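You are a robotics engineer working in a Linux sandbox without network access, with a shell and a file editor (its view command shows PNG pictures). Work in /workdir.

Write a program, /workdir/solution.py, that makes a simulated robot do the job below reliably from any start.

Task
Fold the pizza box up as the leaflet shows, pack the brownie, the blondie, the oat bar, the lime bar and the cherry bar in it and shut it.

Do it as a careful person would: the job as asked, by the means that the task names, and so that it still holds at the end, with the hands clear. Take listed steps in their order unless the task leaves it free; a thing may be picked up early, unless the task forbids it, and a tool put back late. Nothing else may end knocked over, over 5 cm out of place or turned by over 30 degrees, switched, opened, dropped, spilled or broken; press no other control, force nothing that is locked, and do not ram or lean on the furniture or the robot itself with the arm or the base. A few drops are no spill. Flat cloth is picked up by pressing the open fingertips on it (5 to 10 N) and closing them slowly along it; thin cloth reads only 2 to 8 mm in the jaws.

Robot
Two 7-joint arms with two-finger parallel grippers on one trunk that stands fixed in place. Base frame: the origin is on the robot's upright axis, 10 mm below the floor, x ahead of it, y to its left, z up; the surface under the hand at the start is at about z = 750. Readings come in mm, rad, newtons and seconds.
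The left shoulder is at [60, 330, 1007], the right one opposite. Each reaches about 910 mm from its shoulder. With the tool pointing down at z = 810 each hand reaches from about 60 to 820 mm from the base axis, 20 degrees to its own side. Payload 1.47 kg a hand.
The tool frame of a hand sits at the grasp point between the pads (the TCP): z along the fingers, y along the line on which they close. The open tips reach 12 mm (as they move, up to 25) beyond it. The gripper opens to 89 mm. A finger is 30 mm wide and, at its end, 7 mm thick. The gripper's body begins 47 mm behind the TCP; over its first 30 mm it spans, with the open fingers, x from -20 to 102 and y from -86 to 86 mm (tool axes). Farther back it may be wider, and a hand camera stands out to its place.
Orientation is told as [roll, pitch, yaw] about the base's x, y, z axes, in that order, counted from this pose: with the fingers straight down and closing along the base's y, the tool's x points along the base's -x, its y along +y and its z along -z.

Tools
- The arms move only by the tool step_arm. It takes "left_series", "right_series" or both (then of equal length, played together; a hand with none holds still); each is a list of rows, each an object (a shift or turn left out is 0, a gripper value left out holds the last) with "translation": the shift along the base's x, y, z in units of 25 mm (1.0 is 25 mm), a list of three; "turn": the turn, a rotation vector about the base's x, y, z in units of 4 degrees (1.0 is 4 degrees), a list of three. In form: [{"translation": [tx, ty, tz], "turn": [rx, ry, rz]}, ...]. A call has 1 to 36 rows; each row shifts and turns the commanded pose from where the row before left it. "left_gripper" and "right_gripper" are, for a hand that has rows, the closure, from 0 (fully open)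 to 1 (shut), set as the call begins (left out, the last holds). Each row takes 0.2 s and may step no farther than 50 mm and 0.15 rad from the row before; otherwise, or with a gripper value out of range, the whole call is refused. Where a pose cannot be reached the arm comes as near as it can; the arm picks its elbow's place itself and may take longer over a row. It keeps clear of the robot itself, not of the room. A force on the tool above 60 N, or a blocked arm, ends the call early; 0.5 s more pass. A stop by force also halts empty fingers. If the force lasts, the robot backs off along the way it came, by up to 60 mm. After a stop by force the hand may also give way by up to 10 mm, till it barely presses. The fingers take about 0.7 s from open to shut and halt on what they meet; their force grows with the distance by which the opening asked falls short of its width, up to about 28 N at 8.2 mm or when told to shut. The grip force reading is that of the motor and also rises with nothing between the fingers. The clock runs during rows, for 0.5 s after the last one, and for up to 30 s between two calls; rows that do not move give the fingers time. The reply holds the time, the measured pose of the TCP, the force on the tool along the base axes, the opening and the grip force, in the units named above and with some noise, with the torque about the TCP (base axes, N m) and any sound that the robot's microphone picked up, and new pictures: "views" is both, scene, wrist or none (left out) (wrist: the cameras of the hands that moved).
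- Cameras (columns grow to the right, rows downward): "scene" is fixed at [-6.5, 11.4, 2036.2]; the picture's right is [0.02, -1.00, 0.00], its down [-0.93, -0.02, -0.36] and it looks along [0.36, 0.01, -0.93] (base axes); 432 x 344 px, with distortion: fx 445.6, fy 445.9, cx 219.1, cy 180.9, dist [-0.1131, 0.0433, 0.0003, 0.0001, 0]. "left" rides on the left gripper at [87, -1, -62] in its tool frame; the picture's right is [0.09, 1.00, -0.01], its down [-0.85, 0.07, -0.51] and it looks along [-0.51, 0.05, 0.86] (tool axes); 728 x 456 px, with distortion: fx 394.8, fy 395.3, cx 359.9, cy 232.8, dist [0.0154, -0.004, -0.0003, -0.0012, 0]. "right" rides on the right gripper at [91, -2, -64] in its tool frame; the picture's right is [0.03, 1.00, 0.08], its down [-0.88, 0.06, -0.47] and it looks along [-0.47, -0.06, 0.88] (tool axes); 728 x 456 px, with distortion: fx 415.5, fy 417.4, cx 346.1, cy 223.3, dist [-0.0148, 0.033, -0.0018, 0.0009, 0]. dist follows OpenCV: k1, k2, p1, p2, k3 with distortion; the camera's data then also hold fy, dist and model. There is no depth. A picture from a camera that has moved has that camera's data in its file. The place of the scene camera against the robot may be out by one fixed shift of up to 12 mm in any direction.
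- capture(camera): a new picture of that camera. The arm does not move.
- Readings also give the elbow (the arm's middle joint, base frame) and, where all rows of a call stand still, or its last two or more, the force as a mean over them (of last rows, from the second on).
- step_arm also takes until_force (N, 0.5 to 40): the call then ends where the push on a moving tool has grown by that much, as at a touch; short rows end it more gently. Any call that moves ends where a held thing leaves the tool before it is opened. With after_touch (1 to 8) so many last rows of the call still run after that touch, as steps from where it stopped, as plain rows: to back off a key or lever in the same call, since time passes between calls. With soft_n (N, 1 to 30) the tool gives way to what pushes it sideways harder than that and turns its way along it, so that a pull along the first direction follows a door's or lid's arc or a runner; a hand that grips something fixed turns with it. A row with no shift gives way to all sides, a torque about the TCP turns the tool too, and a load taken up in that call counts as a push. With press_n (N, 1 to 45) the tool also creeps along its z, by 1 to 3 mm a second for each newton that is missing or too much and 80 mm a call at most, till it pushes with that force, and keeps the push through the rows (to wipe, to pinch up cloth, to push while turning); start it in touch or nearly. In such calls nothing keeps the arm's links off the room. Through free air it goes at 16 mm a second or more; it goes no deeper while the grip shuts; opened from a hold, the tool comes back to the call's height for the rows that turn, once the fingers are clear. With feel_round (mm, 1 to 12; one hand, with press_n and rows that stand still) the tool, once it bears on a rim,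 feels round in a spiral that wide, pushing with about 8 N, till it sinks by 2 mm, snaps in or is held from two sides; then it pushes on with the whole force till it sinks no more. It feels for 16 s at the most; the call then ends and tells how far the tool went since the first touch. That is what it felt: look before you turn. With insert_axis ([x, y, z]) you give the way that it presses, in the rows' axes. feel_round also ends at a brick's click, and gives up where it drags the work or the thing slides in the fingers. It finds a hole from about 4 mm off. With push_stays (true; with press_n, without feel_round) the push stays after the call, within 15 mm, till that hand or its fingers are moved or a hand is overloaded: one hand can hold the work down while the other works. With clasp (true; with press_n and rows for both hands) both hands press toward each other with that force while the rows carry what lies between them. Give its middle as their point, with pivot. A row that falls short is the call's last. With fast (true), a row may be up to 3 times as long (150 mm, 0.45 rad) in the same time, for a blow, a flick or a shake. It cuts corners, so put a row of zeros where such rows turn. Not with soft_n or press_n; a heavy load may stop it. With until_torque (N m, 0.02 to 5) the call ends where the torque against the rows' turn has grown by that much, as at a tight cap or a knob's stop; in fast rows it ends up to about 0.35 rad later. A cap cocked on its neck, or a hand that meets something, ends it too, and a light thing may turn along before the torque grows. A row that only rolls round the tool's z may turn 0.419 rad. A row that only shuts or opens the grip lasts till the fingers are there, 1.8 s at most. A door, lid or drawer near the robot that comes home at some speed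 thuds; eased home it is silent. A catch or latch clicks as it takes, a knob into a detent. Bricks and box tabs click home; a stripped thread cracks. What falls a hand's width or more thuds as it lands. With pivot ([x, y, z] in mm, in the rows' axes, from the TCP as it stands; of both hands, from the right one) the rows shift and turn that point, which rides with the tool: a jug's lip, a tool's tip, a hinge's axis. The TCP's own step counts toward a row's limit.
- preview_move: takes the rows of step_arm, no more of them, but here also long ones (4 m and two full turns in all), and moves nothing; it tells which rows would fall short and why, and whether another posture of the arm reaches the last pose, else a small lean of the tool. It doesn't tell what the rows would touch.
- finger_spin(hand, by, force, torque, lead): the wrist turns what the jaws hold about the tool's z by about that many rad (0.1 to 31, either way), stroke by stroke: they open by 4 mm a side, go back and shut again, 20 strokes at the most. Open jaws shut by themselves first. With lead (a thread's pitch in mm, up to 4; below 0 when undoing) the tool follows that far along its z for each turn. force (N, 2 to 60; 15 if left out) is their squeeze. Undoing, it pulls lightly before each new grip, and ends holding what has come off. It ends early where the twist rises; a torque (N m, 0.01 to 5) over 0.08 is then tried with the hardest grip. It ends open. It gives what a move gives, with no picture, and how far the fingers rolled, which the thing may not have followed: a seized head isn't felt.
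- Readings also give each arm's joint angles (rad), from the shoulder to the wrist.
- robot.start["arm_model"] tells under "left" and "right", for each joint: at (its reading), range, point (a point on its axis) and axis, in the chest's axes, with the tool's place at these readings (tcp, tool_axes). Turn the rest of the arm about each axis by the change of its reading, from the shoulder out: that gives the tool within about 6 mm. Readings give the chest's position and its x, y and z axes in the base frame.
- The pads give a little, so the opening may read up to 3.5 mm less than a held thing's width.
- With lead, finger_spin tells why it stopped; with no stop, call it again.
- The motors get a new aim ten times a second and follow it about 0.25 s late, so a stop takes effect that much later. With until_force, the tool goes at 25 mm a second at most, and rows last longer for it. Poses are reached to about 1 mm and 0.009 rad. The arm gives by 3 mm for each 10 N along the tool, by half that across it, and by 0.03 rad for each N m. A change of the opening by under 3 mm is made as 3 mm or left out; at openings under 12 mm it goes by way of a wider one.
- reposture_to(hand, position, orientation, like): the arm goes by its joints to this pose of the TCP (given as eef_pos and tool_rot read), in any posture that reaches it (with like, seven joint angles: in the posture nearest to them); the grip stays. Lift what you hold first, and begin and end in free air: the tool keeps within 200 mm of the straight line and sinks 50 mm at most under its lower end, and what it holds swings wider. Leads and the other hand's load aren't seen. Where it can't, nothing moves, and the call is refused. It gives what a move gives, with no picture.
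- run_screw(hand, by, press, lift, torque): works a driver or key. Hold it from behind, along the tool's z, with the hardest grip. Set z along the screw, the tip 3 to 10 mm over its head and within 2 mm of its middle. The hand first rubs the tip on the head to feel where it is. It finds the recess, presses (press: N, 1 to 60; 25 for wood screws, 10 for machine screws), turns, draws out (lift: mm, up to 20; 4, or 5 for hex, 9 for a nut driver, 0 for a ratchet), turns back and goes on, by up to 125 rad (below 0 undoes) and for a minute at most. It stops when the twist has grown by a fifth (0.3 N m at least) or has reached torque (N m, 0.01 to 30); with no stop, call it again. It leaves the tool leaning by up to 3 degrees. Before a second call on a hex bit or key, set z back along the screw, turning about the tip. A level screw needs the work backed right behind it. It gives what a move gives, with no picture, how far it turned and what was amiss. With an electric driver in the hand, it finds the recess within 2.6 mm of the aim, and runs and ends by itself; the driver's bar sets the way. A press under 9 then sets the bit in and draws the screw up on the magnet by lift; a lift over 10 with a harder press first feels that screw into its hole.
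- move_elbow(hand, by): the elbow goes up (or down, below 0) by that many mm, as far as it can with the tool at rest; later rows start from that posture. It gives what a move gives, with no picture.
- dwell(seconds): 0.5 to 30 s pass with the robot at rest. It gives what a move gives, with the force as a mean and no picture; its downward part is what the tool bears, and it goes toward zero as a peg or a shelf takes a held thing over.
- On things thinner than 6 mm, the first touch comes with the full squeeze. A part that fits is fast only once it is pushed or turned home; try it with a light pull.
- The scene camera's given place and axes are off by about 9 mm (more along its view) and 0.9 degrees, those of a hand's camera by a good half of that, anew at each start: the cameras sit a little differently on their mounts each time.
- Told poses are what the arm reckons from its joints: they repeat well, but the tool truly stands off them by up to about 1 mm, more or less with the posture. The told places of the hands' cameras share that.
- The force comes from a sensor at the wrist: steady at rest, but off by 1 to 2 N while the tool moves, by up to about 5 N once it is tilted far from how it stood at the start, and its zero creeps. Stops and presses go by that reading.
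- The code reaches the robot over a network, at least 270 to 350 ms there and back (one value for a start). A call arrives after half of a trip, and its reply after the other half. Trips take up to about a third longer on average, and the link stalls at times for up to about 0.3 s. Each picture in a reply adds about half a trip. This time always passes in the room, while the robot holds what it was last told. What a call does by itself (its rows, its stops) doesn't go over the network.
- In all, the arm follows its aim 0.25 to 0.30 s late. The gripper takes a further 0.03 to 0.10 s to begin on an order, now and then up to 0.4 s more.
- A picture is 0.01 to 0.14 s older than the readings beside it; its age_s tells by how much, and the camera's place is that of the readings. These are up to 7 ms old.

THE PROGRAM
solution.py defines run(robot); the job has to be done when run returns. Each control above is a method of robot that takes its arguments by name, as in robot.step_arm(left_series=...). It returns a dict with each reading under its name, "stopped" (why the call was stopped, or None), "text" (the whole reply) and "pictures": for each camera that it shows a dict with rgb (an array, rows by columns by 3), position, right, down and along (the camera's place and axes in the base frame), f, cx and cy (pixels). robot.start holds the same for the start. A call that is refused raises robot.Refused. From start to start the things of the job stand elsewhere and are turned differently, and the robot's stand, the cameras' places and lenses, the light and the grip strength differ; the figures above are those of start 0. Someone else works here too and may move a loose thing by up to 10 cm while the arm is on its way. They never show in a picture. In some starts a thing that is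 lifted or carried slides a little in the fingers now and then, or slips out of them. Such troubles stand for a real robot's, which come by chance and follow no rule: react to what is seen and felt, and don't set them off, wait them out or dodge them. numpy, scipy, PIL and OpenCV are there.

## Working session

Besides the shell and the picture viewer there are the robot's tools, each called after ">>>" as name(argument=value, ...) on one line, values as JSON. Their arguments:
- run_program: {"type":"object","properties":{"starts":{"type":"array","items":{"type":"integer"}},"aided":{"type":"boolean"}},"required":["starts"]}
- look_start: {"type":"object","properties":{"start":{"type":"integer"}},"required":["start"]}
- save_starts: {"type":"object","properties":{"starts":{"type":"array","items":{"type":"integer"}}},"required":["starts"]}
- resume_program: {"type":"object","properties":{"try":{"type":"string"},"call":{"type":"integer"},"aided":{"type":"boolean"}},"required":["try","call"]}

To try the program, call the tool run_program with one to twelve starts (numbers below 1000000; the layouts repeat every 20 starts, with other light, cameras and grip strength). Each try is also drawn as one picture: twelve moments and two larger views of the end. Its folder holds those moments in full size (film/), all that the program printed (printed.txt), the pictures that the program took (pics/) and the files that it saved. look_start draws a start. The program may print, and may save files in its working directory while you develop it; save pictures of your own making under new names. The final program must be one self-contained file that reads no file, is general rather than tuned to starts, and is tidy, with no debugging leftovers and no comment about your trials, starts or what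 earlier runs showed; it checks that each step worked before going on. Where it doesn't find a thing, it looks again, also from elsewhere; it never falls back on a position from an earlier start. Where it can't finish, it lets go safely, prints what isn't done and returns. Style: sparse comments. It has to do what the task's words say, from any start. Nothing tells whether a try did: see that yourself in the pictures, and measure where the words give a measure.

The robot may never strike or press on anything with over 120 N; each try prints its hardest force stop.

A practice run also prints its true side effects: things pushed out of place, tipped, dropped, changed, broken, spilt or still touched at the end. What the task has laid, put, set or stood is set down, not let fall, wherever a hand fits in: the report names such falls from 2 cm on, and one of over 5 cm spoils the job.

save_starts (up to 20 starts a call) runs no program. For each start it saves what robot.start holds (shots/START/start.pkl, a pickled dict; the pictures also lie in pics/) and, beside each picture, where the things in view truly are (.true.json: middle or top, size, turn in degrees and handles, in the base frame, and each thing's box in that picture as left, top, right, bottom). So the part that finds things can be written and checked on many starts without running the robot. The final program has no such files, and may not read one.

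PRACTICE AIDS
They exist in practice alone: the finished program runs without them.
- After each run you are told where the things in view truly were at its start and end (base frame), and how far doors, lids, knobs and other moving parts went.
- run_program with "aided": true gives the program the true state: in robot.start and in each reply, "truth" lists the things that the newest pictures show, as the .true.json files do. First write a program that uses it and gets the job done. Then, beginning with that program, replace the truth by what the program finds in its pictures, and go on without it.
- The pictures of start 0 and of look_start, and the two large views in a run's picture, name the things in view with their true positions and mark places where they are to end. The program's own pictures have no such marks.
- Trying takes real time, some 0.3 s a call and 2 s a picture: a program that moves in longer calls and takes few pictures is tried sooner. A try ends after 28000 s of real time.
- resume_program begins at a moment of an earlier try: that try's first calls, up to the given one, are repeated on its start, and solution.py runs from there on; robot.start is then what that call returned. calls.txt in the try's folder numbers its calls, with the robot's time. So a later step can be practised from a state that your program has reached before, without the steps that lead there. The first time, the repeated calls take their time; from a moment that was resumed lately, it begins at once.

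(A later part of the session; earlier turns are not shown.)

```bash
cd /workdir && cat dev/core.py dev/scene.py dev/main.py
```

```text
from contextlib import suppress
from functools import lru_cache
from itertools import product

import cv2
import numpy as np
from scipy.optimize import least_squares
from scipy.spatial.transform import Rotation

HANDS = ('left', 'right')
DOWN = np.diag([-1.0, 1.0, -1.0])
FULL_OPEN = 88.8
JOINT_GIVE = np.array([0.56, 0.95, 1.57, 1.41, 0.75, 1.03, 1.0]) * 1e-6  # rad per N mm


def vec(*a):
    return np.array(a, float)


def sind(a):
    return np.sin(np.radians(a))


def cosd(a):
    return np.cos(np.radians(a))


def turn(v):
    """Rotation matrix of a rotation vector in degrees."""
    return cv2.Rodrigues(np.radians(np.asarray(v, float)))[0]


def wrap(a, period=360.0):
    return (a + period / 2) % period - period / 2


# A pose is [x, y, z, lean_x, lean_y, yaw]: the TCP, where the tool's top leans to, and its unwrapped yaw.
def axes_of(pose):
    return turn([-pose[4], pose[3], 0]) @ turn([0, 0, pose[5]]) @ DOWN


def tip_reach(opening):
    return np.sqrt(55.0 ** 2 - (opening / 2 - 8.9) ** 2) - 30.1


class Failure(Exception):
    pass


class Frame:
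    """Table frame at a thing; with mirror -1 its y axis is flipped."""

    def __init__(self, x, y, z, yaw, mirror=1):
        self.origin, self.yaw, self.mirror = vec(x, y, z), yaw, mirror
        self.axes = turn([0, 0, yaw]) @ np.diag([1.0, mirror, 1.0])

    def world(self, p):
        return np.asarray(p, float) @ self.axes.T + self.origin

    def local(self, p):
        return (np.asarray(p, float) - self.origin) @ self.axes

    def pose(self, p, yaw=0.0, lean=(0, 0), off=(0, 0), opening=0.0):
        """Pose that puts a fingertip point at p; off is that point's offset, in this frame, for an upright tool."""
        lean = self.axes[:2, :2] @ lean
        arm = turn([-lean[1], lean[0], 0]) @ self.axes @ vec(*off, -tip_reach(opening))
        return vec(*(self.world(p) - arm), *lean, self.yaw + self.mirror * yaw)


class Arms:
    def __init__(self, robot):
        self.robot = robot
        self.last, self.level = robot.start, 750.0
        self.aim = {h: self.measured(h) for h in HANDS}

    def measured(self, hand):
        m = Rotation.from_euler('xyz', self.last[hand + '_tool_rot']).as_matrix()
        up = m[:, 2]
        lean = up[:2] / max(np.hypot(*up[:2]), 1e-9) * np.degrees(np.arctan2(np.hypot(*up[:2]), up[2]))
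        flat = turn([lean[1], -lean[0], 0]) @ m
        middle = 140 if hand == 'left' else -140
        yaw = middle + wrap(np.degrees(np.arctan2(flat[1, 0], flat[0, 0])) - middle)
        return vec(*self.last[hand + '_eef_pos'], *lean, yaw)

    def force(self, hand):
        return vec(*self.last[hand + '_wrist_force'])

    def opening(self, hand):
        return self.last[hand + '_opening']

    def tip(self, hand):
        pose = self.measured(hand)
        return pose[:3] + axes_of(pose)[:, 2] * tip_reach(self.opening(hand))

    def chain(self, hand, angles):
        """The joints' points and axes, the TCP and the tool's axes at these joint angles."""
        model = self.robot.start['arm_model'][hand]
        spin, shift, points, axes = np.eye(3), vec(*self.robot.start['chest position']), [], []
        for point, axis, at, now in zip(model['point'], model['axis'], model['at'], angles):
            points.append(spin @ point + shift)
            axes.append(spin @ axis)
            joint = turn(axes[-1] * np.degrees(now - at))
            spin, shift = joint @ spin, joint @ (shift - points[-1]) + points[-1]
        return np.array(points), np.array(axes), spin @ model['tcp'] + shift, spin @ np.transpose(model['tool_axes'])

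    def give(self, hand, force):
        """How far a force on the fingertips moves the hand off its aim, as a pose difference."""
        points, axes, tcp, _ = self.chain(hand, self.last[hand + '_joint angles'])
        jacobian = np.hstack([np.cross(axes, tcp - points), axes]).T
        load = np.r_[force, np.cross(axes_of(self.aim[hand])[:, 2] * 22, force)]
        d = jacobian @ (JOINT_GIVE * (load @ jacobian)) + load * vec(0.18, 0.18, 0.24, 3e-5, 3e-5, 3e-5)
        return vec(*d[:3], *np.degrees([d[4], -d[3], d[5]]))

    def play(self, paths, openings=None, touch=False, **options):
        """Runs equally long lists of poses, one row each. Tells whether a wanted touch ended them."""
        count = len(next(iter(paths.values())))
        for first in range(0, count, 36):
            args = dict(options)
            for hand, path in paths.items():
                rows = []
                for pose in path[first:first + 36]:
                    spin = Rotation.from_matrix(axes_of(pose) @ axes_of(self.aim[hand]).T).as_rotvec(degrees=True)
                    rows.append({'translation': ((pose[:3] - self.aim[hand][:3]) / 25).tolist(),
                                 'turn': (spin / 4).tolist()})
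                    self.aim[hand] = pose
                args[hand + '_series'] = rows
                if openings and openings.get(hand) is not None:
                    args[hand + '_gripper'] = float(np.clip(1 - openings[hand] / FULL_OPEN, 0, 1))
            self.last = self.robot.step_arm(**args)
            short = [h for h in paths if h + ' hand out of reach' in self.last['text']]
            self.aim.update({h: self.measured(h) for h in (HANDS if self.last['stopped'] else short)})
            if touch and self.last['stopped']:
                return True
            if self.last['stopped'] or short:
                raise Failure(self.last['stopped'] or 'a pose is out of reach')
        return False

    def move(self, hand, *poses, opening=None, **options):
        return self.both(*[{hand: pose} for pose in poses], openings={hand: opening}, **options)

    def grip(self, hand, opening):
        for _ in range(4):
            if not self.move(hand, self.aim[hand], opening=opening, touch=True):
                return self.last[hand + '_grasp_force']
        raise Failure(self.last['stopped'])

    def bear(self, hand, force):
        """Corrects the aim of a hand that presses down, so that it does so with this force."""
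        here = self.measured(hand)
        lag = here - self.aim[hand] + self.give(hand, vec(0, 0, force - self.force(hand)[2]))
        self.move(hand, here - lag * 33 / max(33, np.linalg.norm(lag[:3])), step=5)

    def settle(self, *hands):
        """Takes the free hands' small offsets from their aims out of the moves that follow."""
        self.aim.update({hand: self.measured(hand) for hand in hands})

    def both(self, *stations, step=40.0, openings=None, swing=25, **options):
        """Moves both hands in step through stations, each a dict of poses."""
        paths, here = {h: [] for h in stations[0]}, dict(self.aim)
        for station in stations:
            d = {h: station[h] - here[h] for h in paths}
            n = max(1, *(int(np.ceil(max(np.linalg.norm(v[:3]) / step, np.linalg.norm(v[3:]) / 7.5))) for v in d.values()))
            for h in paths:
                paths[h] += [here[h] + d[h] * i / n for i in range(1, n + 1)]
            here = station
        for earliest in (0, 6) * ('left' in paths):
            row = self.elbow_pause([self.aim['left']] + paths['left'], earliest, swing)
            if row is not None:
                if self.play({h: path[:row] for h, path in paths.items()}, openings, **options):
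                    return True
                paths = {h: path[row:] for h, path in paths.items()}
                with suppress(self.robot.Refused):
                    self.reposture('left', self.aim['left'])
        return self.play(paths, openings, **options)

    def elbow_pause(self, path, earliest, swing):
        """The row in free air at which the left elbow has to be drawn in, if the path would swing it toward the wall."""
        q = vec(*self.last['left_joint angles'])
        free = [row for row, pose in enumerate(path) if pose[2] > self.level + 108 and row >= earliest]
        for i, pose in enumerate(path if free else ()):
            points, axes, tcp, tool = self.chain('left', q)
            miss = np.r_[pose[:3] - tcp, Rotation.from_matrix(axes_of(pose) @ tool.T).as_rotvec()]
            q += miss @ np.linalg.pinv(np.hstack([np.cross(axes, tcp - points), axes]))
            if self.chain('left', q)[0][3, 1] > points[0, 1] + swing:
                return min(free, key=lambda row: abs(row - i))
        return None

    def azimuth(self, hand, p):
        d = p[:2] - self.shoulder(hand)
        return np.degrees(np.arctan2(d[1], d[0]))

    def shoulder(self, hand):
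        return self.chain(hand, [0])[0][0, :2]

    def park(self, poses, opening):
        """Goes to high poses and raises the elbows, which wander as the hands move."""
        self.both(poses, openings=dict.fromkeys(HANDS, opening))
        for hand in HANDS:
            if abs(self.last[hand + '_joint angles'][2]) > 0.1:
                with suppress(self.robot.Refused):
                    self.reposture(hand, poses[hand])

    def reposture(self, hand, pose):
        """Goes to pose with the elbow up, and no farther left than the left shoulder."""
        s, azimuth = (-1 if hand == 'left' else 1), self.azimuth(hand, pose)

        def misses(q):
            points, _, tcp, tool = self.chain(hand, q)
            out = max(0, points[3, 1] - self.shoulder('left')[1])
            return np.r_[(tcp - pose[:3]) / 30, 10 * (tool - axes_of(pose)).ravel(), q[2], out / 20, (q - guess) / 50]

        guess = vec(s * np.radians(azimuth), 0, 0, 1.9, 0, 1.2, np.radians(s * (azimuth - pose[5])) - np.pi)
        like = least_squares(misses, guess).x
        angles = Rotation.from_matrix(axes_of(pose) @ DOWN).as_euler('xyz')
        self.last = self.robot.reposture_to(hand=hand, position=pose[:3].tolist(), orientation=angles.tolist(), like=like.tolist())
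        self.aim[hand] = pose


CAMERAS = HANDS + ('scene',)
SIGN = {'left': 1, 'right': -1}


class Scene:
    """Finds the box and what stands round it, and keeps track of its place and folds."""

    def __init__(self, robot):
        self.robot, self.arms = robot, Arms(robot)
        self.mounts = dict.fromkeys(CAMERAS, AS_GIVEN)
        self.cameras, self.folds = CAMERAS, dict.fromkeys(PANELS, 0)
        self.box = self.slab = self.leaflet = self.goal = None
        self.front, self.rear, self.springy = 'right', 'left', ()

    def look(self, cameras=None, tray=None):
        return [View(camera, {**self.arms.last, **self.robot.capture(camera=camera)}, self.mounts[camera], tray)
                for camera in cameras or self.cameras]

    def withdraw(self):
        """Lets go and backs off the way the fingers point, the hand that holds the box down last."""
        a = self.arms
        for hand in sorted(HANDS, key=lambda h: a.force(h)[2]):
            here, opening = a.measured(hand), a.opening(hand)
            clear = here - np.r_[axes_of(here)[:, 2] * np.clip(900 - here[2], 0, 130), 0, 0, 0]
            with suppress(Failure):
                a.move(hand, here, opening=opening + 8 if opening > 10 else None, step=10)
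            with suppress(Failure):
                a.move(hand, clear, vec(*clear[:2], max(clear[2], 1020), *clear[3:]), step=15)

    def overview(self, attempt):
        a, (x, y) = self.arms, ((450, 0), (440, -110), (450, 110))[attempt % 3] if attempt else (330, 0)
        poses = {hand: vec(x, y + 170 * s, 1100, 12, 0, 0) for hand, s in SIGN.items()}
        if attempt:
            with suppress(Failure):
                a.both(poses)
        for hand in HANDS:
            a.reposture(hand, poses[hand])
        a.both(poses, openings=dict.fromkeys(HANDS, 0))

    def recover(self, attempt):
        self.withdraw()
        if self.goal:
            self.overview(attempt)
            self.locate(*self.springy)

    def find_blank(self, views):
        fits = []
        for mirror in (1, -1):
            mounts = dict.fromkeys(HANDS, AS_GIVEN)
            for view in views:
                view.correct(mounts[view.camera])
            fits.append(fit_box(views, guess_box(views, 742, mirror, {}), {}, reach=25, mounts=mounts, level=True))
        frame, _, outlines = max(fits, key=lambda fit: agreement(fit[2]))
        if agreement(outlines) < 0.65:
            raise Failure('the flat box is not to be seen')
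        self.box = frame
        self.front, self.rear = HANDS[::-frame.mirror]

    def feel_table(self):
        a, F, levels = self.arms, self.box, []
        for hand, y, yaw in ((self.front, -20, -270), (self.rear, 240, 270)):
            a.move(hand, F.pose((0, y, 150), yaw), F.pose((0, y, 30), yaw), step=25)
            if not a.move(hand, F.pose((0, y, -15), yaw), step=1.5, touch=True, until_force=3):
                raise Failure('the table is not where it was seen')
            levels.append(a.tip(hand)[2] - CARD + 0.3)
            a.move(hand, F.pose((0, y, 150), yaw))
        if np.ptp(levels) > 3:
            raise Failure('the hands felt the table at different heights')
        F.origin[2] = a.level = np.mean(levels)

    def survey(self, attempt):
        """Views the blank from four sides, which also shows how the cameras sit, and feels the table's height."""
        a = self.arms
        self.overview(attempt)
        *views, fixed = self.look(CAMERAS)
        self.find_blank(views)
        x, y = np.clip(self.box.world((0, 80, 0))[:2], (380, -100), (520, 100))
        for dx, dy, z, lean_x, lean_y, yaw in ((0, 200, 1060, 0, 8, 90), (50, 150, 1020, -8, 0, 180), (0, 200, 930, 0, 0, 270)):
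            a.both({hand: vec(x + dx, y + dy * s, z, lean_x, lean_y * s, yaw * s) for hand, s in SIGN.items()})
            views += self.look(HANDS)
        mounts = dict.fromkeys(HANDS, AS_GIVEN)
        self.box, _, outlines = fit_box(views, self.box, {}, reach=20, mounts=mounts, level=True)
        if min(agreement(outlines[:2]), agreement(outlines[-2:])) < 0.65:
            raise Failure('the box moved while it was viewed')
        self.feel_table()
        self.box = fit_box(views, self.box, {}, reach=8, mounts=mounts)[0]
        self.mounts.update(mounts)
        self.cameras = CAMERAS if self.align(fixed) else HANDS
        views = views[:6] + [fixed] * ('scene' in self.cameras)
        self.slab = find_slab(views, self.box)
        if self.slab.quality < 0.4:
            raise Failure('the slab is not to be seen')
        edge, self.leaflet = near_edge(views, self.box), leaflet_foot(views, self.slab)
        self.goal = work_place(self.box, edge, clutter(views, self.box, self.slab, edge),
                               [a.shoulder(self.front), a.shoulder(self.rear)])

    def align(self, view):
        """Finds how the fixed camera sits from where it sees the blank."""
        view.correct(AS_GIVEN)
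        middle = (0, 80, 0)
        seen = guess_box([view], self.box.origin[2], self.box.mirror, {}).world(middle)
        for shift in (np.zeros(3), view.axes @ (self.box.world(middle) - seen)):
            mounts = {view.camera: np.r_[shift, AS_GIVEN[3:]]}
            if agreement(fit_box([view], self.box, {}, reach=30, mounts=mounts, fixed=True)[2]) > 0.75:
                self.mounts.update(mounts)
                return True
        return False

    def locate(self, *names, doubt=0.0):
        """Looks where the box lies now and how the named panels stand."""
        views = self.look()
        box, folds, self.match = track_box(views, self.box, self.folds, names, doubt)
        if self.match < 0.3:
            raise Failure('the box is not to be seen')
        self.box, self.folds = box, folds
        return views

    def approach(self, station, *names):
        """Takes hands to the poses that station gives, again if the box turns out to lie elsewhere."""
        for _ in range(4):
            poses = station()
            self.arms.both(poses)
            views = self.locate(*names)
            if all(np.linalg.norm(pose[:3] - poses[hand][:3]) < 8 for hand, pose in station().items()):
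                return views
        raise Failure('the box does not lie still')

    def expect(self, names, least, most=180):
        for name in names:
            if not least <= self.folds[name] <= most:
                raise Failure(f'the {name} stands at {self.folds[name]:.0f} degrees')


STEPS = [('find the box', 'survey'), ('crease the sides', 'crease_sides'), ('fold the sides up', 'fold_sides'),
         ('fold the ears in', 'fold_ears'), ('fold the front wall up', 'crease_front'), ('lock the inner wall', 'lock_front'),
         ('crease the wings', 'crease_wings'), ('fold the back wall up', 'raise_back'),
         ('fold the flap in', 'fold_flap'), ('fold the wings in', 'fold_wings'),
         *[(f'pack bar {i + 1}', 'pack_bar') for i in range(BARS)], ('shut the lid', 'shut_lid')]
ATTEMPTS = 5


def carry_out(job, title, step):
    for attempt in range(ATTEMPTS):
        try:
            if attempt:
                job.recover(attempt)
            job.make_room()
            getattr(job, step)(attempt)
            return True
        except (Failure, job.robot.Refused) as error:
            print(f'{title}: {error}')
    return False


def run(robot):
    job = Job(robot)
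    for i, (title, step) in enumerate(STEPS):
        if not carry_out(job, title, step):
            job.withdraw()
            print('Not done:', ', '.join(title for title, _ in STEPS[i:]))
            return
    print('The box is folded, packed and shut.')
```

```bash
cd /workdir && sed -n 195,300p runs/128_start120/calls.txt | cut -c1-170; ls runs/128_start120/pics | tr '\n' ' ' | sed 's/[0-9a-z_]*\.json//g' | cut -c1-2500
```

```text
195 445.0 s step_arm
196 446.7 s step_arm
197 448.1 s step_arm
198 448.5 s capture
199 449.0 s capture
200 449.5 s capture
201 459.9 s step_arm
202 461.0 s step_arm
203 462.3 s reposture_to
204 463.8 s reposture_to
205 466.0 s step_arm
206 466.3 s capture
207 466.8 s capture
208 467.3 s capture
209 469.6 s step_arm
210 471.9 s step_arm
211 473.9 s step_arm
212 476.6 s step_arm
213 483.3 s step_arm
214 484.9 s step_arm
215 486.6 s step_arm
216 487.7 s step_arm
217 488.0 s capture
218 488.5 s capture
219 489.0 s capture
220 491.8 s step_arm
221 493.5 s step_arm
222 494.8 s step_arm
223 498.1 s step_arm
224 503.6 s step_arm
225 504.8 s reposture_to
226 506.7 s reposture_to
227 507.8 s step_arm
228 508.1 s capture
229 508.6 s capture
230 509.1 s capture
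231 517.6 s step_arm
232 519.0 s reposture_to
233 520.9 s reposture_to
234 523.3 s step_arm
235 523.6 s capture
236 524.1 s capture
237 524.6 s capture
238 527.9 s step_arm
239 530.1 s step_arm
240 531.6 s step_arm
241 537.7 s step_arm
242 541.1 s step_arm
243 543.4 s step_arm
244 551.3 s step_arm
245 552.9 s step_arm
246 554.8 s step_arm
247 557.3 s reposture_to
248 558.3 s step_arm
249 558.6 s capture
250 559.2 s capture
251 559.8 s capture
252 567.5 s step_arm
253 567.8 s capture
254 568.3 s capture
255 568.8 s capture
256 579.5 s step_arm
257 580.6 s step_arm
258 580.9 s capture
259 581.4 s capture
260 581.9 s capture
261 583.5 s step_arm
262 585.8 s step_arm
263 587.3 s step_arm
264 589.6 s step_arm
265 590.8 s step_arm
266 592.3 s step_arm
267 593.8 s step_arm
268 594.1 s capture
269 594.6 s capture
270 595.1 s capture
271 601.1 s step_arm
272 602.4 s reposture_to
273 608.1 s step_arm
274 608.4 s capture
275 608.9 s capture
276 609.4 s capture
277 611.0 s step_arm
278 612.7 s step_arm
279 614.7 s step_arm
280 616.0 s step_arm
281 617.7 s step_arm
282 619.9 s step_arm
283 624.0 s step_arm
284 629.1 s step_arm
285 630.8 s step_arm
286 632.0 s reposture_to
287 635.7 s step_arm
288 637.9 s step_arm
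289 638.2 s capture
290 638.7 s capture
291 639.2 s capture
292 644.3 s step_arm
293 647.2 s step_arm
294 648.7 s step_arm
295 653.1 s step_arm
296 661.2 s step_arm
297 662.7 s step_arm
298 663.8 s reposture_to
299 666.6 s reposture_to
300 667.7 s step_arm
 000_left.png  000_right.png  000_scene.png  005_left.png  006_right.png  007_scene.png  010_left.png  011_right.png  013_left.png  014_right.png  017_left.png  018_right.png  033_left.png  035_right.png  036_scene.png  045_left.png  046_right.png  047_scene.png  053_left.png  054_right.png  055_scene.png  066_left.png  067_right.png  069_scene.png  073_left.png  074_right.png  075_scene.png  077_left.png  078_right.png  079_scene.png  096_left.png  097_right.png  098_scene.png  116_left.png  117_right.png  118_scene.png  121_left.png  122_right.png  123_scene.png  165_left.png  166_right.png  167_scene.png  177_left.png  178_right.png  179_scene.png  192_left.png  193_right.png  194_scene.png  196_left.png  197_right.png  198_scene.png  231_left.png  232_right.png  233_scene.png  239_left.png  240_right.png  241_scene.png  250_left.png  251_right.png  252_scene.png  261_left.png  262_right.png  263_scene.png  268_left.png  269_right.png  270_scene.png  283_left.png  284_right.png  285_scene.png  287_left.png  288_right.png  289_scene.png  292_left.png  293_right.png  294_scene.png  302_left.png  303_right.png  304_scene.png  308_left.png  309_right.png  310_scene.png  323_left.png  324_right.png  325_scene.png  335_left.png  336_right.png  337_scene.png  342_left.png  343_right.png  344_scene.png  349_left.png  350_right.png  351_scene.png  364_left.png  365_right.png  366_scene.png  376_left.png  377_right.png  378_scene.png  382_left.png  383_right.png  384_scene.png  396_left.png  397_right.png  398_scene.png  402_left.png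  403_right.png  404_scene.png  417_left.png  418_right.png  419_scene.png  429_left.png  430_right.png  431_scene.png  435_left.png  436_right.png  437_scene.png  442_left.png  443_right.png  444_scene.png  457_left.png  458_right.png  459_scene.png  469_left.png  470_right.png  471_scene.png  476_left.png  477_right.png  478_scene.png  483_left.png  484_right.png  485_scene.png  496_left.png  497_right.png  498_scene.png 
```

```bash
cd /workdir && cat dev/mka.sh dev/res.sh dev/aid.py dev/dbg.py dev/final.py dev/st.py; ls dev
```

```text
#!/bin/bash
cd /workdir; dev/mk.sh core model view see bars spot scene fold pack main dbg aid
#!/bin/bash
# usage: res.sh RUN look first [last] (0 survey 1 crease_sides 2 sides 3 ears 4 crease_front 5 lock 6 crease_wings 7 back 8 flap 9 wings 10-14 bars 15 shut)
cd /workdir
(python3 dev/st.py $1 $2; echo "def run(robot): dev_run(restore(robot, STATE), $3, ${4:-99})") | dev/mka.sh

import pickle, traceback
REC = []
say = print
LOG = open('log.txt', 'w')
def print(*a, **k): say(*a, **k, file=LOG, flush=True)
def squash(r):
    r = {k: v for k, v in r.items() if k not in ('text', 'arm_model')}
    r['pictures'] = {c: dict(p, rgb=cv2.imencode('.png', p['rgb'])[1]) for c, p in r['pictures'].items()}
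    return r

HEARD = []
class Spy:
    def __init__(self, robot): self.r = robot
    def __getattr__(self, k):
        f = getattr(self.r, k)
        if k not in ('step_arm', 'dwell', 'reposture_to'): return f
        def g(**kw):
            r = f(**kw); HEARD.extend(l for l in r['text'].split('\n') if 'heard' in l)
            if r['left_elbow'][1] > 368: HEARD.append('ELBOW %d' % r['left_elbow'][1])
            return r
        return g

class Dev(Job):
    def __init__(self, robot): super().__init__(Spy(robot))
    cheat = False; stage = ''; T = {}; quiet = ()
    def look(self, cameras=None, tray=None):
        rs = [(c, {**self.arms.last, **self.robot.capture(camera=c)}) for c in cameras or self.cameras]
        self.T = {t['name']: t for c, r in rs for t in r.get('truth') or []}
        REC.append(dict(stage=self.stage, shots=[(c, squash(r)) for c, r in rs], T=self.T, mounts=dict(self.mounts), folds=dict(self.folds),
                        box=self.box and (*self.box.origin, self.box.yaw, self.box.mirror), state=self.state(), time=self.arms.last['time_s']))
        return [View(c, r, self.mounts[c], tray) for c, r in rs]
    def state(self):
        f = lambda F: F and (*F.origin, F.yaw, F.mirror)
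        b = lambda B: B and (*B.place, B.frame.yaw, tuple(B.size))
        return dict(goal=f(self.goal), leaflet=f(self.leaflet), slab=b(self.slab), packed=[b(x) for x in self.packed], cameras=self.cameras, springy=self.springy)
    def locate(self, *free, **kw):
        before, folds = self.box, dict(self.folds)
        try: out = super().locate(*free, **kw)
        except Failure: print('  L%d lost %.2f' % (len(REC) - 1, self.match)); raise
        finally: REC[-1]['free'] = free
        G = true_frame(self.T, self.box.origin[2])
        print('  L%d t=%.0f ok %.2f' % (len(REC) - 1, self.arms.last['time_s'], self.match), 'moved %.1f' % apart(before, self.box),
              G and 'err %s %.1f' % (G.local(self.box.origin)[:2], self.box.yaw - G.yaw), self.changes(), *['%s:%.0f' % (''.join(w[0] for w in n.split()), self.folds[n]) for n in free + ('lid',) * ('back' in free) + ('back',) * ('lid' in free)])
        self.seen = dict(self.folds)
        if self.cheat:
            self.folds = folds
            if G and apart(G, self.box) > 3: self.box = G
        return out
    def truly(self, *names):
        print('  seen', {n: round(self.seen[n], 1) for n in names})
        return [self.told[dict(back='bw', lid='lid')[n]] for n in names]
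    told = {}
    def changes(self):
        now = {s: self.T['pizza box ' + n]['now'] for n, s in SHORT.items() if 'pizza box ' + n in self.T}
        new = {s: v for s, v in now.items() if abs(v - self.told.get(s, 0)) > 1.5}
        self.told = {**self.told, **new}
        return ' '.join('%s=%.0f' % kv for kv in new.items())
    def note(self, tag, look=False, bar=None):
        a, F = self.arms, self.box
        if look: self.look()
        elif bar is None and not tag.startswith(('grip', 'reach')) and 'truth' in self.robot.start: self.T = truth(self.robot, [self.front if tag in ('nudged', 'raised', 'over', 'low', 'home', 'latched', 'half', 'in', 'gape 6', 'away') else self.rear])
        if bar is not None:
            T = [t for n, t in self.T.items() if not n.startswith('pizza')]
            t = min(T, key=lambda t: np.linalg.norm(bar.place[:2] - t['centre'][:2])) if T else None
            print(' ', tag, F.local(bar.place), 'q %.2f' % bar.quality, t and (t['name'], bar.place[:2] - t['centre'][:2], round(wrap(bar.frame.yaw - t['yaw'], 90)), bar.size[::2] - t['size'][::2]))
        elif tag == 'nudged' and self.T: G = true_frame(self.T); print('  nudged', G and (G.local(F.origin)[:2], round(F.yaw - G.yaw, 1)))
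        elif tag.startswith('grip'): print('  ', tag, end='')
        else: print(' ', tag, *['%s F%s' % (F.local(a.tip(h)), np.int32(np.round(a.force(h) @ F.axes))) for h in (self.front, self.rear) if F.local(a.tip(h))[2] < 85 or np.linalg.norm(a.force(h)) > 2.5], self.changes(), HEARD[:] or ''); HEARD.clear()

def dev_run(job, first=0, last=99, tries=None):
    for title, step in STEPS[first:last + 1]:
        for attempt in range(tries or ATTEMPTS):
            job.stage = step; print(step, attempt or '')
            try:
                if attempt: job.recover(attempt)
                job.make_room()
                getattr(job, step)(attempt)
                if step == 'survey' and job.T:
                    G = true_frame(job.T); print('  err', G.local(job.box.origin), job.cameras, 'slab', job.slab.place, job.slab.size, round(job.slab.quality, 2), 'goal', job.goal.origin, job.goal.yaw, 'leaflet', job.leaflet.origin[0], job.leaflet.yaw)
                break
            except Exception as e:
                say('FAILED', step, attempt, repr(e)[:110]); print('FAILED', repr(e)[:150], [(f.name, f.lineno) for f in traceback.extract_tb(e.__traceback__)][1:-2], [l[:400] for l in job.arms.last['text'].split('\n') if 'reach' in l]); job.note('failed', True)
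                if not isinstance(e, (Failure, job.robot.Refused)): attempt = 99; break
        else: attempt = 99
        if attempt == 99: say('GAVE UP'); job.withdraw(); break
    else: say('DONE')
    pickle.dump(REC, open('rec.pkl', 'wb'))


def restore(robot, r):
    j = Dev(robot); a = j.arms; s = r['state']
    a.aim = {h: a.aim[h] - a.give(h, a.force(h)) for h in HANDS}
    j.mounts = {c: vec(*m, 0, 0)[:8] for c, m in r['mounts'].items()}; j.folds = dict(r['folds']); j.box = Frame(*r['box'])
    j.front, j.rear = HANDS[::-j.box.mirror]; a.level = j.box.origin[2]
    j.springy = s.get('springy', ())
    j.goal, j.leaflet, j.slab, j.cameras = Frame(*s.get('goal', r['box'])), Frame(*s['leaflet']), Block(*s['slab']), s['cameras']
    for b in s['packed']: j.count_in(Block(*b))
    return j



np.set_printoptions(precision=1, suppress=True, linewidth=200)
PIV = {'back wall': (0, 91.5), 'front wall': (0, -91.5), 'left side': (-86.5, 0), 'right side': (86.5, 0)}
PIV2 = {'lid': (0, 139.7), 'lid flap': (0, 313), 'left lid wing': (-81.7, 226.5), 'right lid wing': (81.7, 226.5)}
SHORT = {'left side': 'Ls', 'right side': 'Rs', 'left front ear': 'Lfe', 'right front ear': 'Rfe', 'left back ear': 'Lbe', 'right back ear': 'Rbe', 'front wall': 'fw', 'wall top': 'wt',
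         'inner wall': 'iw', 'back wall': 'bw', 'lid': 'lid', 'left lid wing': 'Lw', 'right lid wing': 'Rw', 'lid flap': 'fl'}

def truth(robot, cams=('scene',)):
    T = {}
    for c in cams:
        for t in robot.capture(camera=c).get('truth') or []: T[t['name']] = t
    return T

def angles(T):
    return ' '.join('%s=%.1f' % (s, T['pizza box ' + n]['now']) for n, s in SHORT.items() if 'pizza box ' + n in T and abs(T['pizza box ' + n]['now']) > .7)

def true_frame(T, z=None):
    A = []; B = []
    if 'pizza box' in T: A.append((0, 0)); B.append(T['pizza box']['centre'][:2])
    piv = dict(PIV)
    if abs(T.get('pizza box back wall', {}).get('now', 9)) < 2 and abs(T.get('pizza box lid', {}).get('now', 9)) < 2: piv.update(PIV2)
    for n, q in piv.items():
        if 'pizza box ' + n in T: A.append(q); B.append(T['pizza box ' + n]['pivot'][:2])
    if len(A) < 2: return None
    A = np.array(A, float); B = np.array(B, float)
    a = (A - A.mean(0)) @ [1, 1j]; b = (B - B.mean(0)) @ [1, 1j]
    w = np.angle((b * a.conj()).sum())
    c = B.mean(0) @ [1, 1j] - np.exp(1j * w) * (A.mean(0) @ [1, 1j])
    w = np.degrees(w)
    return Frame(c.real, c.imag, T['pizza box']['foot_top_z'][0] if z is None else z, wrap(w, 180), 1 if abs(w) < 90 else -1)

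def preview(a, hand, *poses):
    rows = []; here = a.aim[hand]
    for pose in poses:
        n = int(abs(pose[5] - here[5]) // 90 + 1)
        for p in [here + (pose - here) * i / n for i in range(1, n + 1)]:
            rows.append({'translation': ((p[:3] - here[:3]) / 25).tolist(), 'turn': (Rotation.from_matrix(axes_of(p) @ axes_of(here).T).as_rotvec(degrees=True) / 4).tolist()}); here = p
    return a.robot.preview_move(**{hand + '_series': rows})

import re, py_compile
s = ''.join(open(f'/workdir/dev/{f}.py').read() for f in 'core model view see bars spot scene fold pack main'.split())
s = re.sub(r'(?m)^ *self\.note\(.*\n', '', s).replace('self.match', 'match')
open('/workdir/solution.py', 'w').write(s); py_compile.compile('/workdir/solution.py')
print(len(s.split('\n')), 'lines; longest', max(map(len, s.split('\n'))))
# usage: st.py run index -> STATE literal on stdout; the call number of that look on stderr
import sys,pickle,re,numpy as np
np.set_printoptions(legacy='1.25')
r=pickle.load(open(f'/workdir/runs/{sys.argv[1]}/rec.pkl','rb'))[int(sys.argv[2])]
print('STATE =',repr(dict(state=r['state'],folds=r['folds'],box=r['box'],mounts={c:m.tolist() for c,m in r['mounts'].items()})))
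L=open(f'/workdir/runs/{sys.argv[1]}/calls.txt').read().split('\n')
print(r['stage'],r['time'],[l[:70] for l in L if (m:=re.search(r'([\d.]+) ?s',l)) and abs(float(m[1])-r['time'])<1.3],file=sys.stderr)
after_nudge.txt
aid.py
at_back.txt
at_under.txt
at_wing.txt
bars.py
base.py
core.py
dbg.py
ed.py
exp.py
faulty.txt
final.py
final_113.py
final_127.py
fitk.py
fold.py
from_wings.txt
inside.py
joints.py
lab.py
main.py
mk.sh
mka.sh
model.py
mont.py
mounts.pkl
old_fold.py
old_fold2.py
old_fold3.py
old_fold4.py
old_fold5.py
old_fold6.py
old_fold7.py
old_fold8.py
old_fold9.py
old_pack.py
old_pack2.py
old_pack3.py
old_pack4.py
old_scene.py
old_see.py
old_see2.py
old_view.py
pack.py
pics.py
rect.py
res.sh
scene.py
see.py
shots.py
show.py
slabs.pkl
spot.py
st.py
t_acc.py
t_cal.py
t_cal2.py
t_cal3.py
t_cal4.py
t_cal5.py
t_ear.py
t_ear2.py
t_edge.py
t_elbow.py
t_foot.py
t_g2.py
t_gauge.py
t_gl.py
t_grip.py
t_hoist.py
t_hover.py
t_in.py
t_in2.py
t_in3.py
t_in4.py
t_loose.py
t_loose2.py
t_place.py
t_track.py
t_up.py
unaided.py
view.py
```

```bash
cd /workdir && cat > /tmp/m.py <<'E'
import cv2,sys,numpy as np
run=sys.argv[1]; ids=[int(x) for x in sys.argv[3:]]
rows=[]
for i in ids:
    ims=[]
    for k,c in enumerate(('left','right','scene')):
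        im=cv2.imread(f'runs/{run}/pics/{i+k:03d}_{c}.png')
        im=cv2.resize(im,(int(im.shape[1]*280/im.shape[0]),280))
        cv2.putText(im,f'{i+k} {c}',(5,20),0,.6,(0,0,255),2); ims.append(im)
    rows.append(np.hstack(ims))
cv2.imwrite(sys.argv[2],np.vstack(rows))
E
python3 /tmp/m.py 128_start120 v/w120a.png 239 250 268 283 292; cat dev/see.py dev/model.py
```

```text
CELL = 4.0
AS_GIVEN, MOUNT_SPREAD = np.zeros(8), [10, 10, 10, 1, 1, 1, 1, 1]
TABLE = np.stack(np.meshgrid(np.arange(100, 950, CELL), np.arange(-800, 800, CELL), indexing='ij'), -1)
LAID_OPEN = list(product(range(0, 55, 3), (0, 8)))
STATES = {
    'front': (('front', 'top', 'inner'), [(0, 0, 0), *product((0, 15, 30, 45), (3, 40), (20, 65)), (90, 75, 105), (90, 90, 90)]),
    **{f'{at} side': ((f'{at} side', f'{at} front ear', f'{at} back ear'), [*product(range(0, 81, 10), [0], [0]), (93, -43, -43)])
       for at in ('near', 'far')},
    'back': (('back', 'lid'), LAID_OPEN),
    'lid': (('back', 'lid'), [*LAID_OPEN, *product((42, 56, 72, 88), range(16, 95, 6))])}


def from_above(views, z, measure):
    """The mean over the views of measure(colours), taken on the table's cells at height z."""
    points, total, count = lifted(TABLE, z), 0.0, 0
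    for view in views:
        seen = view.shows(points)
        total, count = total + measure(sample(view.rgb, view.project(points))) * seen, count + seen
    return np.float32(total / np.maximum(count, 1))


def slopes(image, blur):
    return np.array(np.gradient(cv2.GaussianBlur(image, (0, 0), blur))) * 2.5 * blur


def stamp(polygons, frame, size=231):
    """Polygons of a frame, drawn about its origin in cells of the table."""
    image = np.zeros((size, size), np.float32)
    for polygon in polygons:
        cells = np.asarray(polygon)[:, :2] @ frame.axes[:2, :2].T / CELL + size // 2
        cv2.fillPoly(image, [np.int32(cells[:, ::-1] * 8)], 1.0, shift=3)
    return image


def search(views, z, feature, polygons, mirror=1, blur=1.5, allowed=True):
    """The frame in which the polygons' joint outline lies best on steps of the feature."""
    field = from_above(views, z, lambda rgb: np.tanh(slopes(feature(rgb), 1.0)))
    options = []
    for yaw in np.arange(-90, 90, 2.0):
        kernel = slopes(stamp(polygons, Frame(0, 0, 0, yaw, mirror)), blur)
        score = allowed * sum(cv2.filter2D(f, -1, k, borderType=cv2.BORDER_CONSTANT) for f, k in zip(field, kernel))
        options.append((score.max(), *TABLE.reshape(-1, 2)[score.argmax()], z, yaw))
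    return Frame(*max(options)[1:], mirror)


def box_polygons(folds):
    return [lifted(panel[3], CARD) @ spin.T + shift for spin, shift, panel in zip(*folded(*folds.items()), PANELS.values())]


def guess_box(views, z, mirror, folds, allowed=True):
    polygons = box_polygons(folds)
    frame = search(views, z + np.median(np.vstack(polygons)[:, 2]), lambda rgb: 6 * tint(rgb), polygons, mirror, 2.5, allowed)
    frame.origin[2] = z
    return frame


def fit_box(views, frame, folds, free=(), reach=12.0, mounts=None, level=False, fixed=False):
    """Fits the box's place and its free fold angles to the views; also the cameras' mounts and the table's level, if
    asked. Returns the frame, the folds and the outlines, with the points marked that lie on an edge."""
    cameras, angles = sorted(mounts or ()), slice(4, 4 + len(free))

    def unpack(x):
        for camera, mount in zip(cameras, x[angles.stop:].reshape(-1, len(AS_GIVEN))):
            mounts[camera] = mount
        for view in views if mounts else ():
            view.correct(mounts[view.camera])
        return Frame(*x[:4], frame.mirror), {**folds, **dict(zip(free, x[angles]))}

    def residuals(x, scale):
        state = unpack(x)
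        misses = np.concatenate([o.misses(*state)[o.sharp] for o in outlines])
        return np.r_[misses / np.hypot(misses, scale), (x - prior) / spread, 2 * np.minimum(x[angles], 0)]

    prior = np.r_[frame.origin, frame.yaw, [folds.get(name, 0) for name in free], np.tile(AS_GIVEN, len(cameras))]
    spread = np.r_[100, 100, 40 if level else 0.01, 40, [25] * len(free), MOUNT_SPREAD * len(cameras)]
    if fixed:
        spread[:4] = 0.01
    x = np.concatenate([prior[:angles.stop]] + [mounts[camera] for camera in cameras])
    for span in (reach, reach, reach * 0.6, reach * 0.3, 2.0):
        state = unpack(x)
        outlines = [Outline(view, *state) for view in views]
        for outline in outlines:
            outline.measure(*state, span)
        x = least_squares(residuals, x, args=(span * 0.5,), method='lm', ftol=1e-4).x
        x[angles] = np.clip(x[angles], np.maximum(prior[angles] - 15, 0), prior[angles] + 15)
    state = unpack(x)
    for outline in outlines:
        outline.matched = outline.sharp & (np.abs(outline.misses(*state)) < 2)
    return *state, outlines


def agreement(outlines):
    return sum(o.matched.sum() for o in outlines) / (sum(len(o.matched) for o in outlines) + 10)


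def likeliest(views, frame, folds, name):
    """The folds, with that state of the named panel which the views bear out best."""
    def merit(option):
        state = {**folds, **option}
        return (sum(Outline(view, frame, state).evidence(frame, state) for view in views)
                - sum(abs(angle - folds[name]) for name, angle in option.items()) / 40)

    names, states = STATES.get(name, ([name], product(range(0, 111, 10))))
    return {**folds, **max([{}] + [dict(zip(names, state)) for state in states], key=merit)}


def track_box(views, frame, folds, names, doubt=0.0):
    """Fits the box and the named folds near frame, or farther off if it fits badly. Returns the agreement too."""
    def refit(box, state, reach=12.0):
        for _ in range(2 if names else 1):
            for name in names:
                state = likeliest(views, box, state, name)
            box, state, outlines = fit_box(views, box, state, free, reach)
        return box, state, agreement(outlines)

    free = sorted({*names, *(('back', 'lid') if {'back', 'lid'} & {*names} else ())})
    near = refit(frame, folds)
    if apart(near[0], frame) > 8:
        unmoved = refit(frame, folds, 3.0)
        near = unmoved if unmoved[2] > near[2] - 0.03 - doubt else near
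    if near[2] > 0.62:
        return near
    guess = guess_box(views, frame.origin[2], frame.mirror, folds, np.linalg.norm(TABLE - frame.origin[:2], axis=-1) < 170)
    far = refit(fit_box(views, guess, folds, reach=25)[0], folds)
    return far if far[2] > max(0.5, near[2] + 0.08 + doubt) else near


def contrast_across(views, start, end, across):
    """The step in brightness that most of a line shows; plain card has next to none."""
    points = np.linspace(start, end, 12)[:, None] + np.linspace(-1, 1, 25)[:, None] * across
    steps = [np.ptp(light(sample(view.rgb, view.project(points))), axis=1) * view.shows(points).all(1) for view in views]
    return np.percentile(np.max(steps, 0), 30)


# The box's frame: x away from the robot, y toward the lid, z up from the table. Outlines are those of the flat blank.
CARD = 3.0
SIDE_X, FLOOR_Y, EAR_Y, WALL = 86.5, 91.5, 88.0, 48.0
TOP_Y, INNER_Y, LID_Y, FLAP_Y, WING_X = -139.5, -146.2, 139.7, 313.0, 81.7


def both_halves(half):
    return half + [(-x, y) for x, y in half[::-1]]


def panels():
    """name: (parent, a point of the hinge, the way from it into the panel, outline)"""
    result = {
        'floor': (None, (0, 0), (0, 1), both_halves([(SIDE_X, -FLOOR_Y), (SIDE_X, FLOOR_Y)])),
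        'front': ('floor', (0, -FLOOR_Y), (0, -1), both_halves([(88, TOP_Y), (88, -98), (SIDE_X, -FLOOR_Y)])),
        'top': ('front', (0, TOP_Y), (0, -1), both_halves([(83.5, INNER_Y), (83.5, TOP_Y)])),
        'inner': ('top', (0, INNER_Y), (0, -1),
                  both_halves([(30, -192), (32, -195), (63, -195), (65, -192), (81, -192), (83.5, INNER_Y)])),
        'back': ('floor', (0, FLOOR_Y), (0, 1), both_halves([(SIDE_X, FLOOR_Y), (SIDE_X, LID_Y)])),
        'lid': ('back', (0, LID_Y), (0, 1), both_halves([(WING_X, LID_Y), (WING_X, FLAP_Y)])),
        'flap': ('lid', (0, FLAP_Y), (0, 1), both_halves([(76.3, FLAP_Y), (65, 351.5)]))}
    for s, at in ((-1, 'near'), (1, 'far')):
        for name, parent, hinge, way, outline in (
                ('side', 'floor', (SIDE_X, 0), (1, 0), [(SIDE_X, -EAR_Y), (134.5, -EAR_Y), (134.5, EAR_Y), (SIDE_X, EAR_Y)]),
                ('front ear', at + ' side', (0, -EAR_Y), (0, -1),
                 [(90, -147.7), (122.5, -147.7), (132.5, -128), (132.5, -EAR_Y), (90, -EAR_Y)]),
                ('back ear', at + ' side', (0, EAR_Y), (0, 1),
                 [(90, EAR_Y), (132.5, EAR_Y), (132.5, 123.2), (122.5, 143.3), (90, 143.3)]),
                ('wing', 'lid', (WING_X, 0), (1, 0),
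                 [(WING_X, 146.3), (89.5, 148), (96, 152), (105.5, 161.8), (113.5, 174), (121.4, 189.5), (121.4, 290),
                  (WING_X, 305.5)])):
            result[f'{at} {name}'] = (parent, (s * hinge[0], hinge[1]), (s * way[0], way[1]),
                                      [(s * x, y) for x, y in outline[::s]])
    return result


PANELS = panels()


def rim(outline, spacing):
    """Points along a counterclockwise outline and the outward directions there."""
    points, outward = [], []
    for a, b in zip(outline, np.roll(outline, -1, 0)):
        length = np.linalg.norm(b - a)
        count = int(round(length / spacing))
        points += [a + (b - a) * (i + 0.5) / count for i in range(count)]
        outward += [vec(b[1] - a[1], a[0] - b[0]) / length] * count
    return np.reshape(points, (-1, 2)), np.reshape(outward, (-1, 2))


@lru_cache(64)
def folded(*folds):
    """For each panel the rotation and shift from the flat blank to its place at these (panel, angle) folds."""
    folds, places = dict(folds), {None: (np.eye(3), np.zeros(3))}
    for name, (parent, hinge, way, _) in PANELS.items():
        spin, shift = places[parent]
        bend, hinge = turn(vec(way[1], -way[0], 0) * folds.get(name, 0)), vec(*hinge, CARD / 2)
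        places[name] = (spin @ bend, spin @ (hinge - bend @ hinge) + shift)
    return [np.array([places[name][i] for name in PANELS]) for i in (0, 1)]


def lifted(points, z):
    points = np.asarray(points, float)
    return np.concatenate([points, np.full_like(points[..., :1], z)], -1)


def rectangle(x0, x1, y0, y1):
    return vec((x0, y0), (x1, y0), (x1, y1), (x0, y1))


def apart(a, b):
    """How far the box's corners lie from each other in two frames."""
    corners = lifted(rectangle(-135, 135, -190, 350), 0)
    return np.linalg.norm(a.world(corners) - b.world(corners), axis=1).max()


def inside_tray(box, points):
    """How far points lie inside the four walls."""
    return np.min(vec(85, 82) - np.abs(box.local(points)[..., :2]), -1)


def unit(v):
    return v / np.maximum(np.linalg.norm(v, axis=-1, keepdims=True), 1e-9)
```

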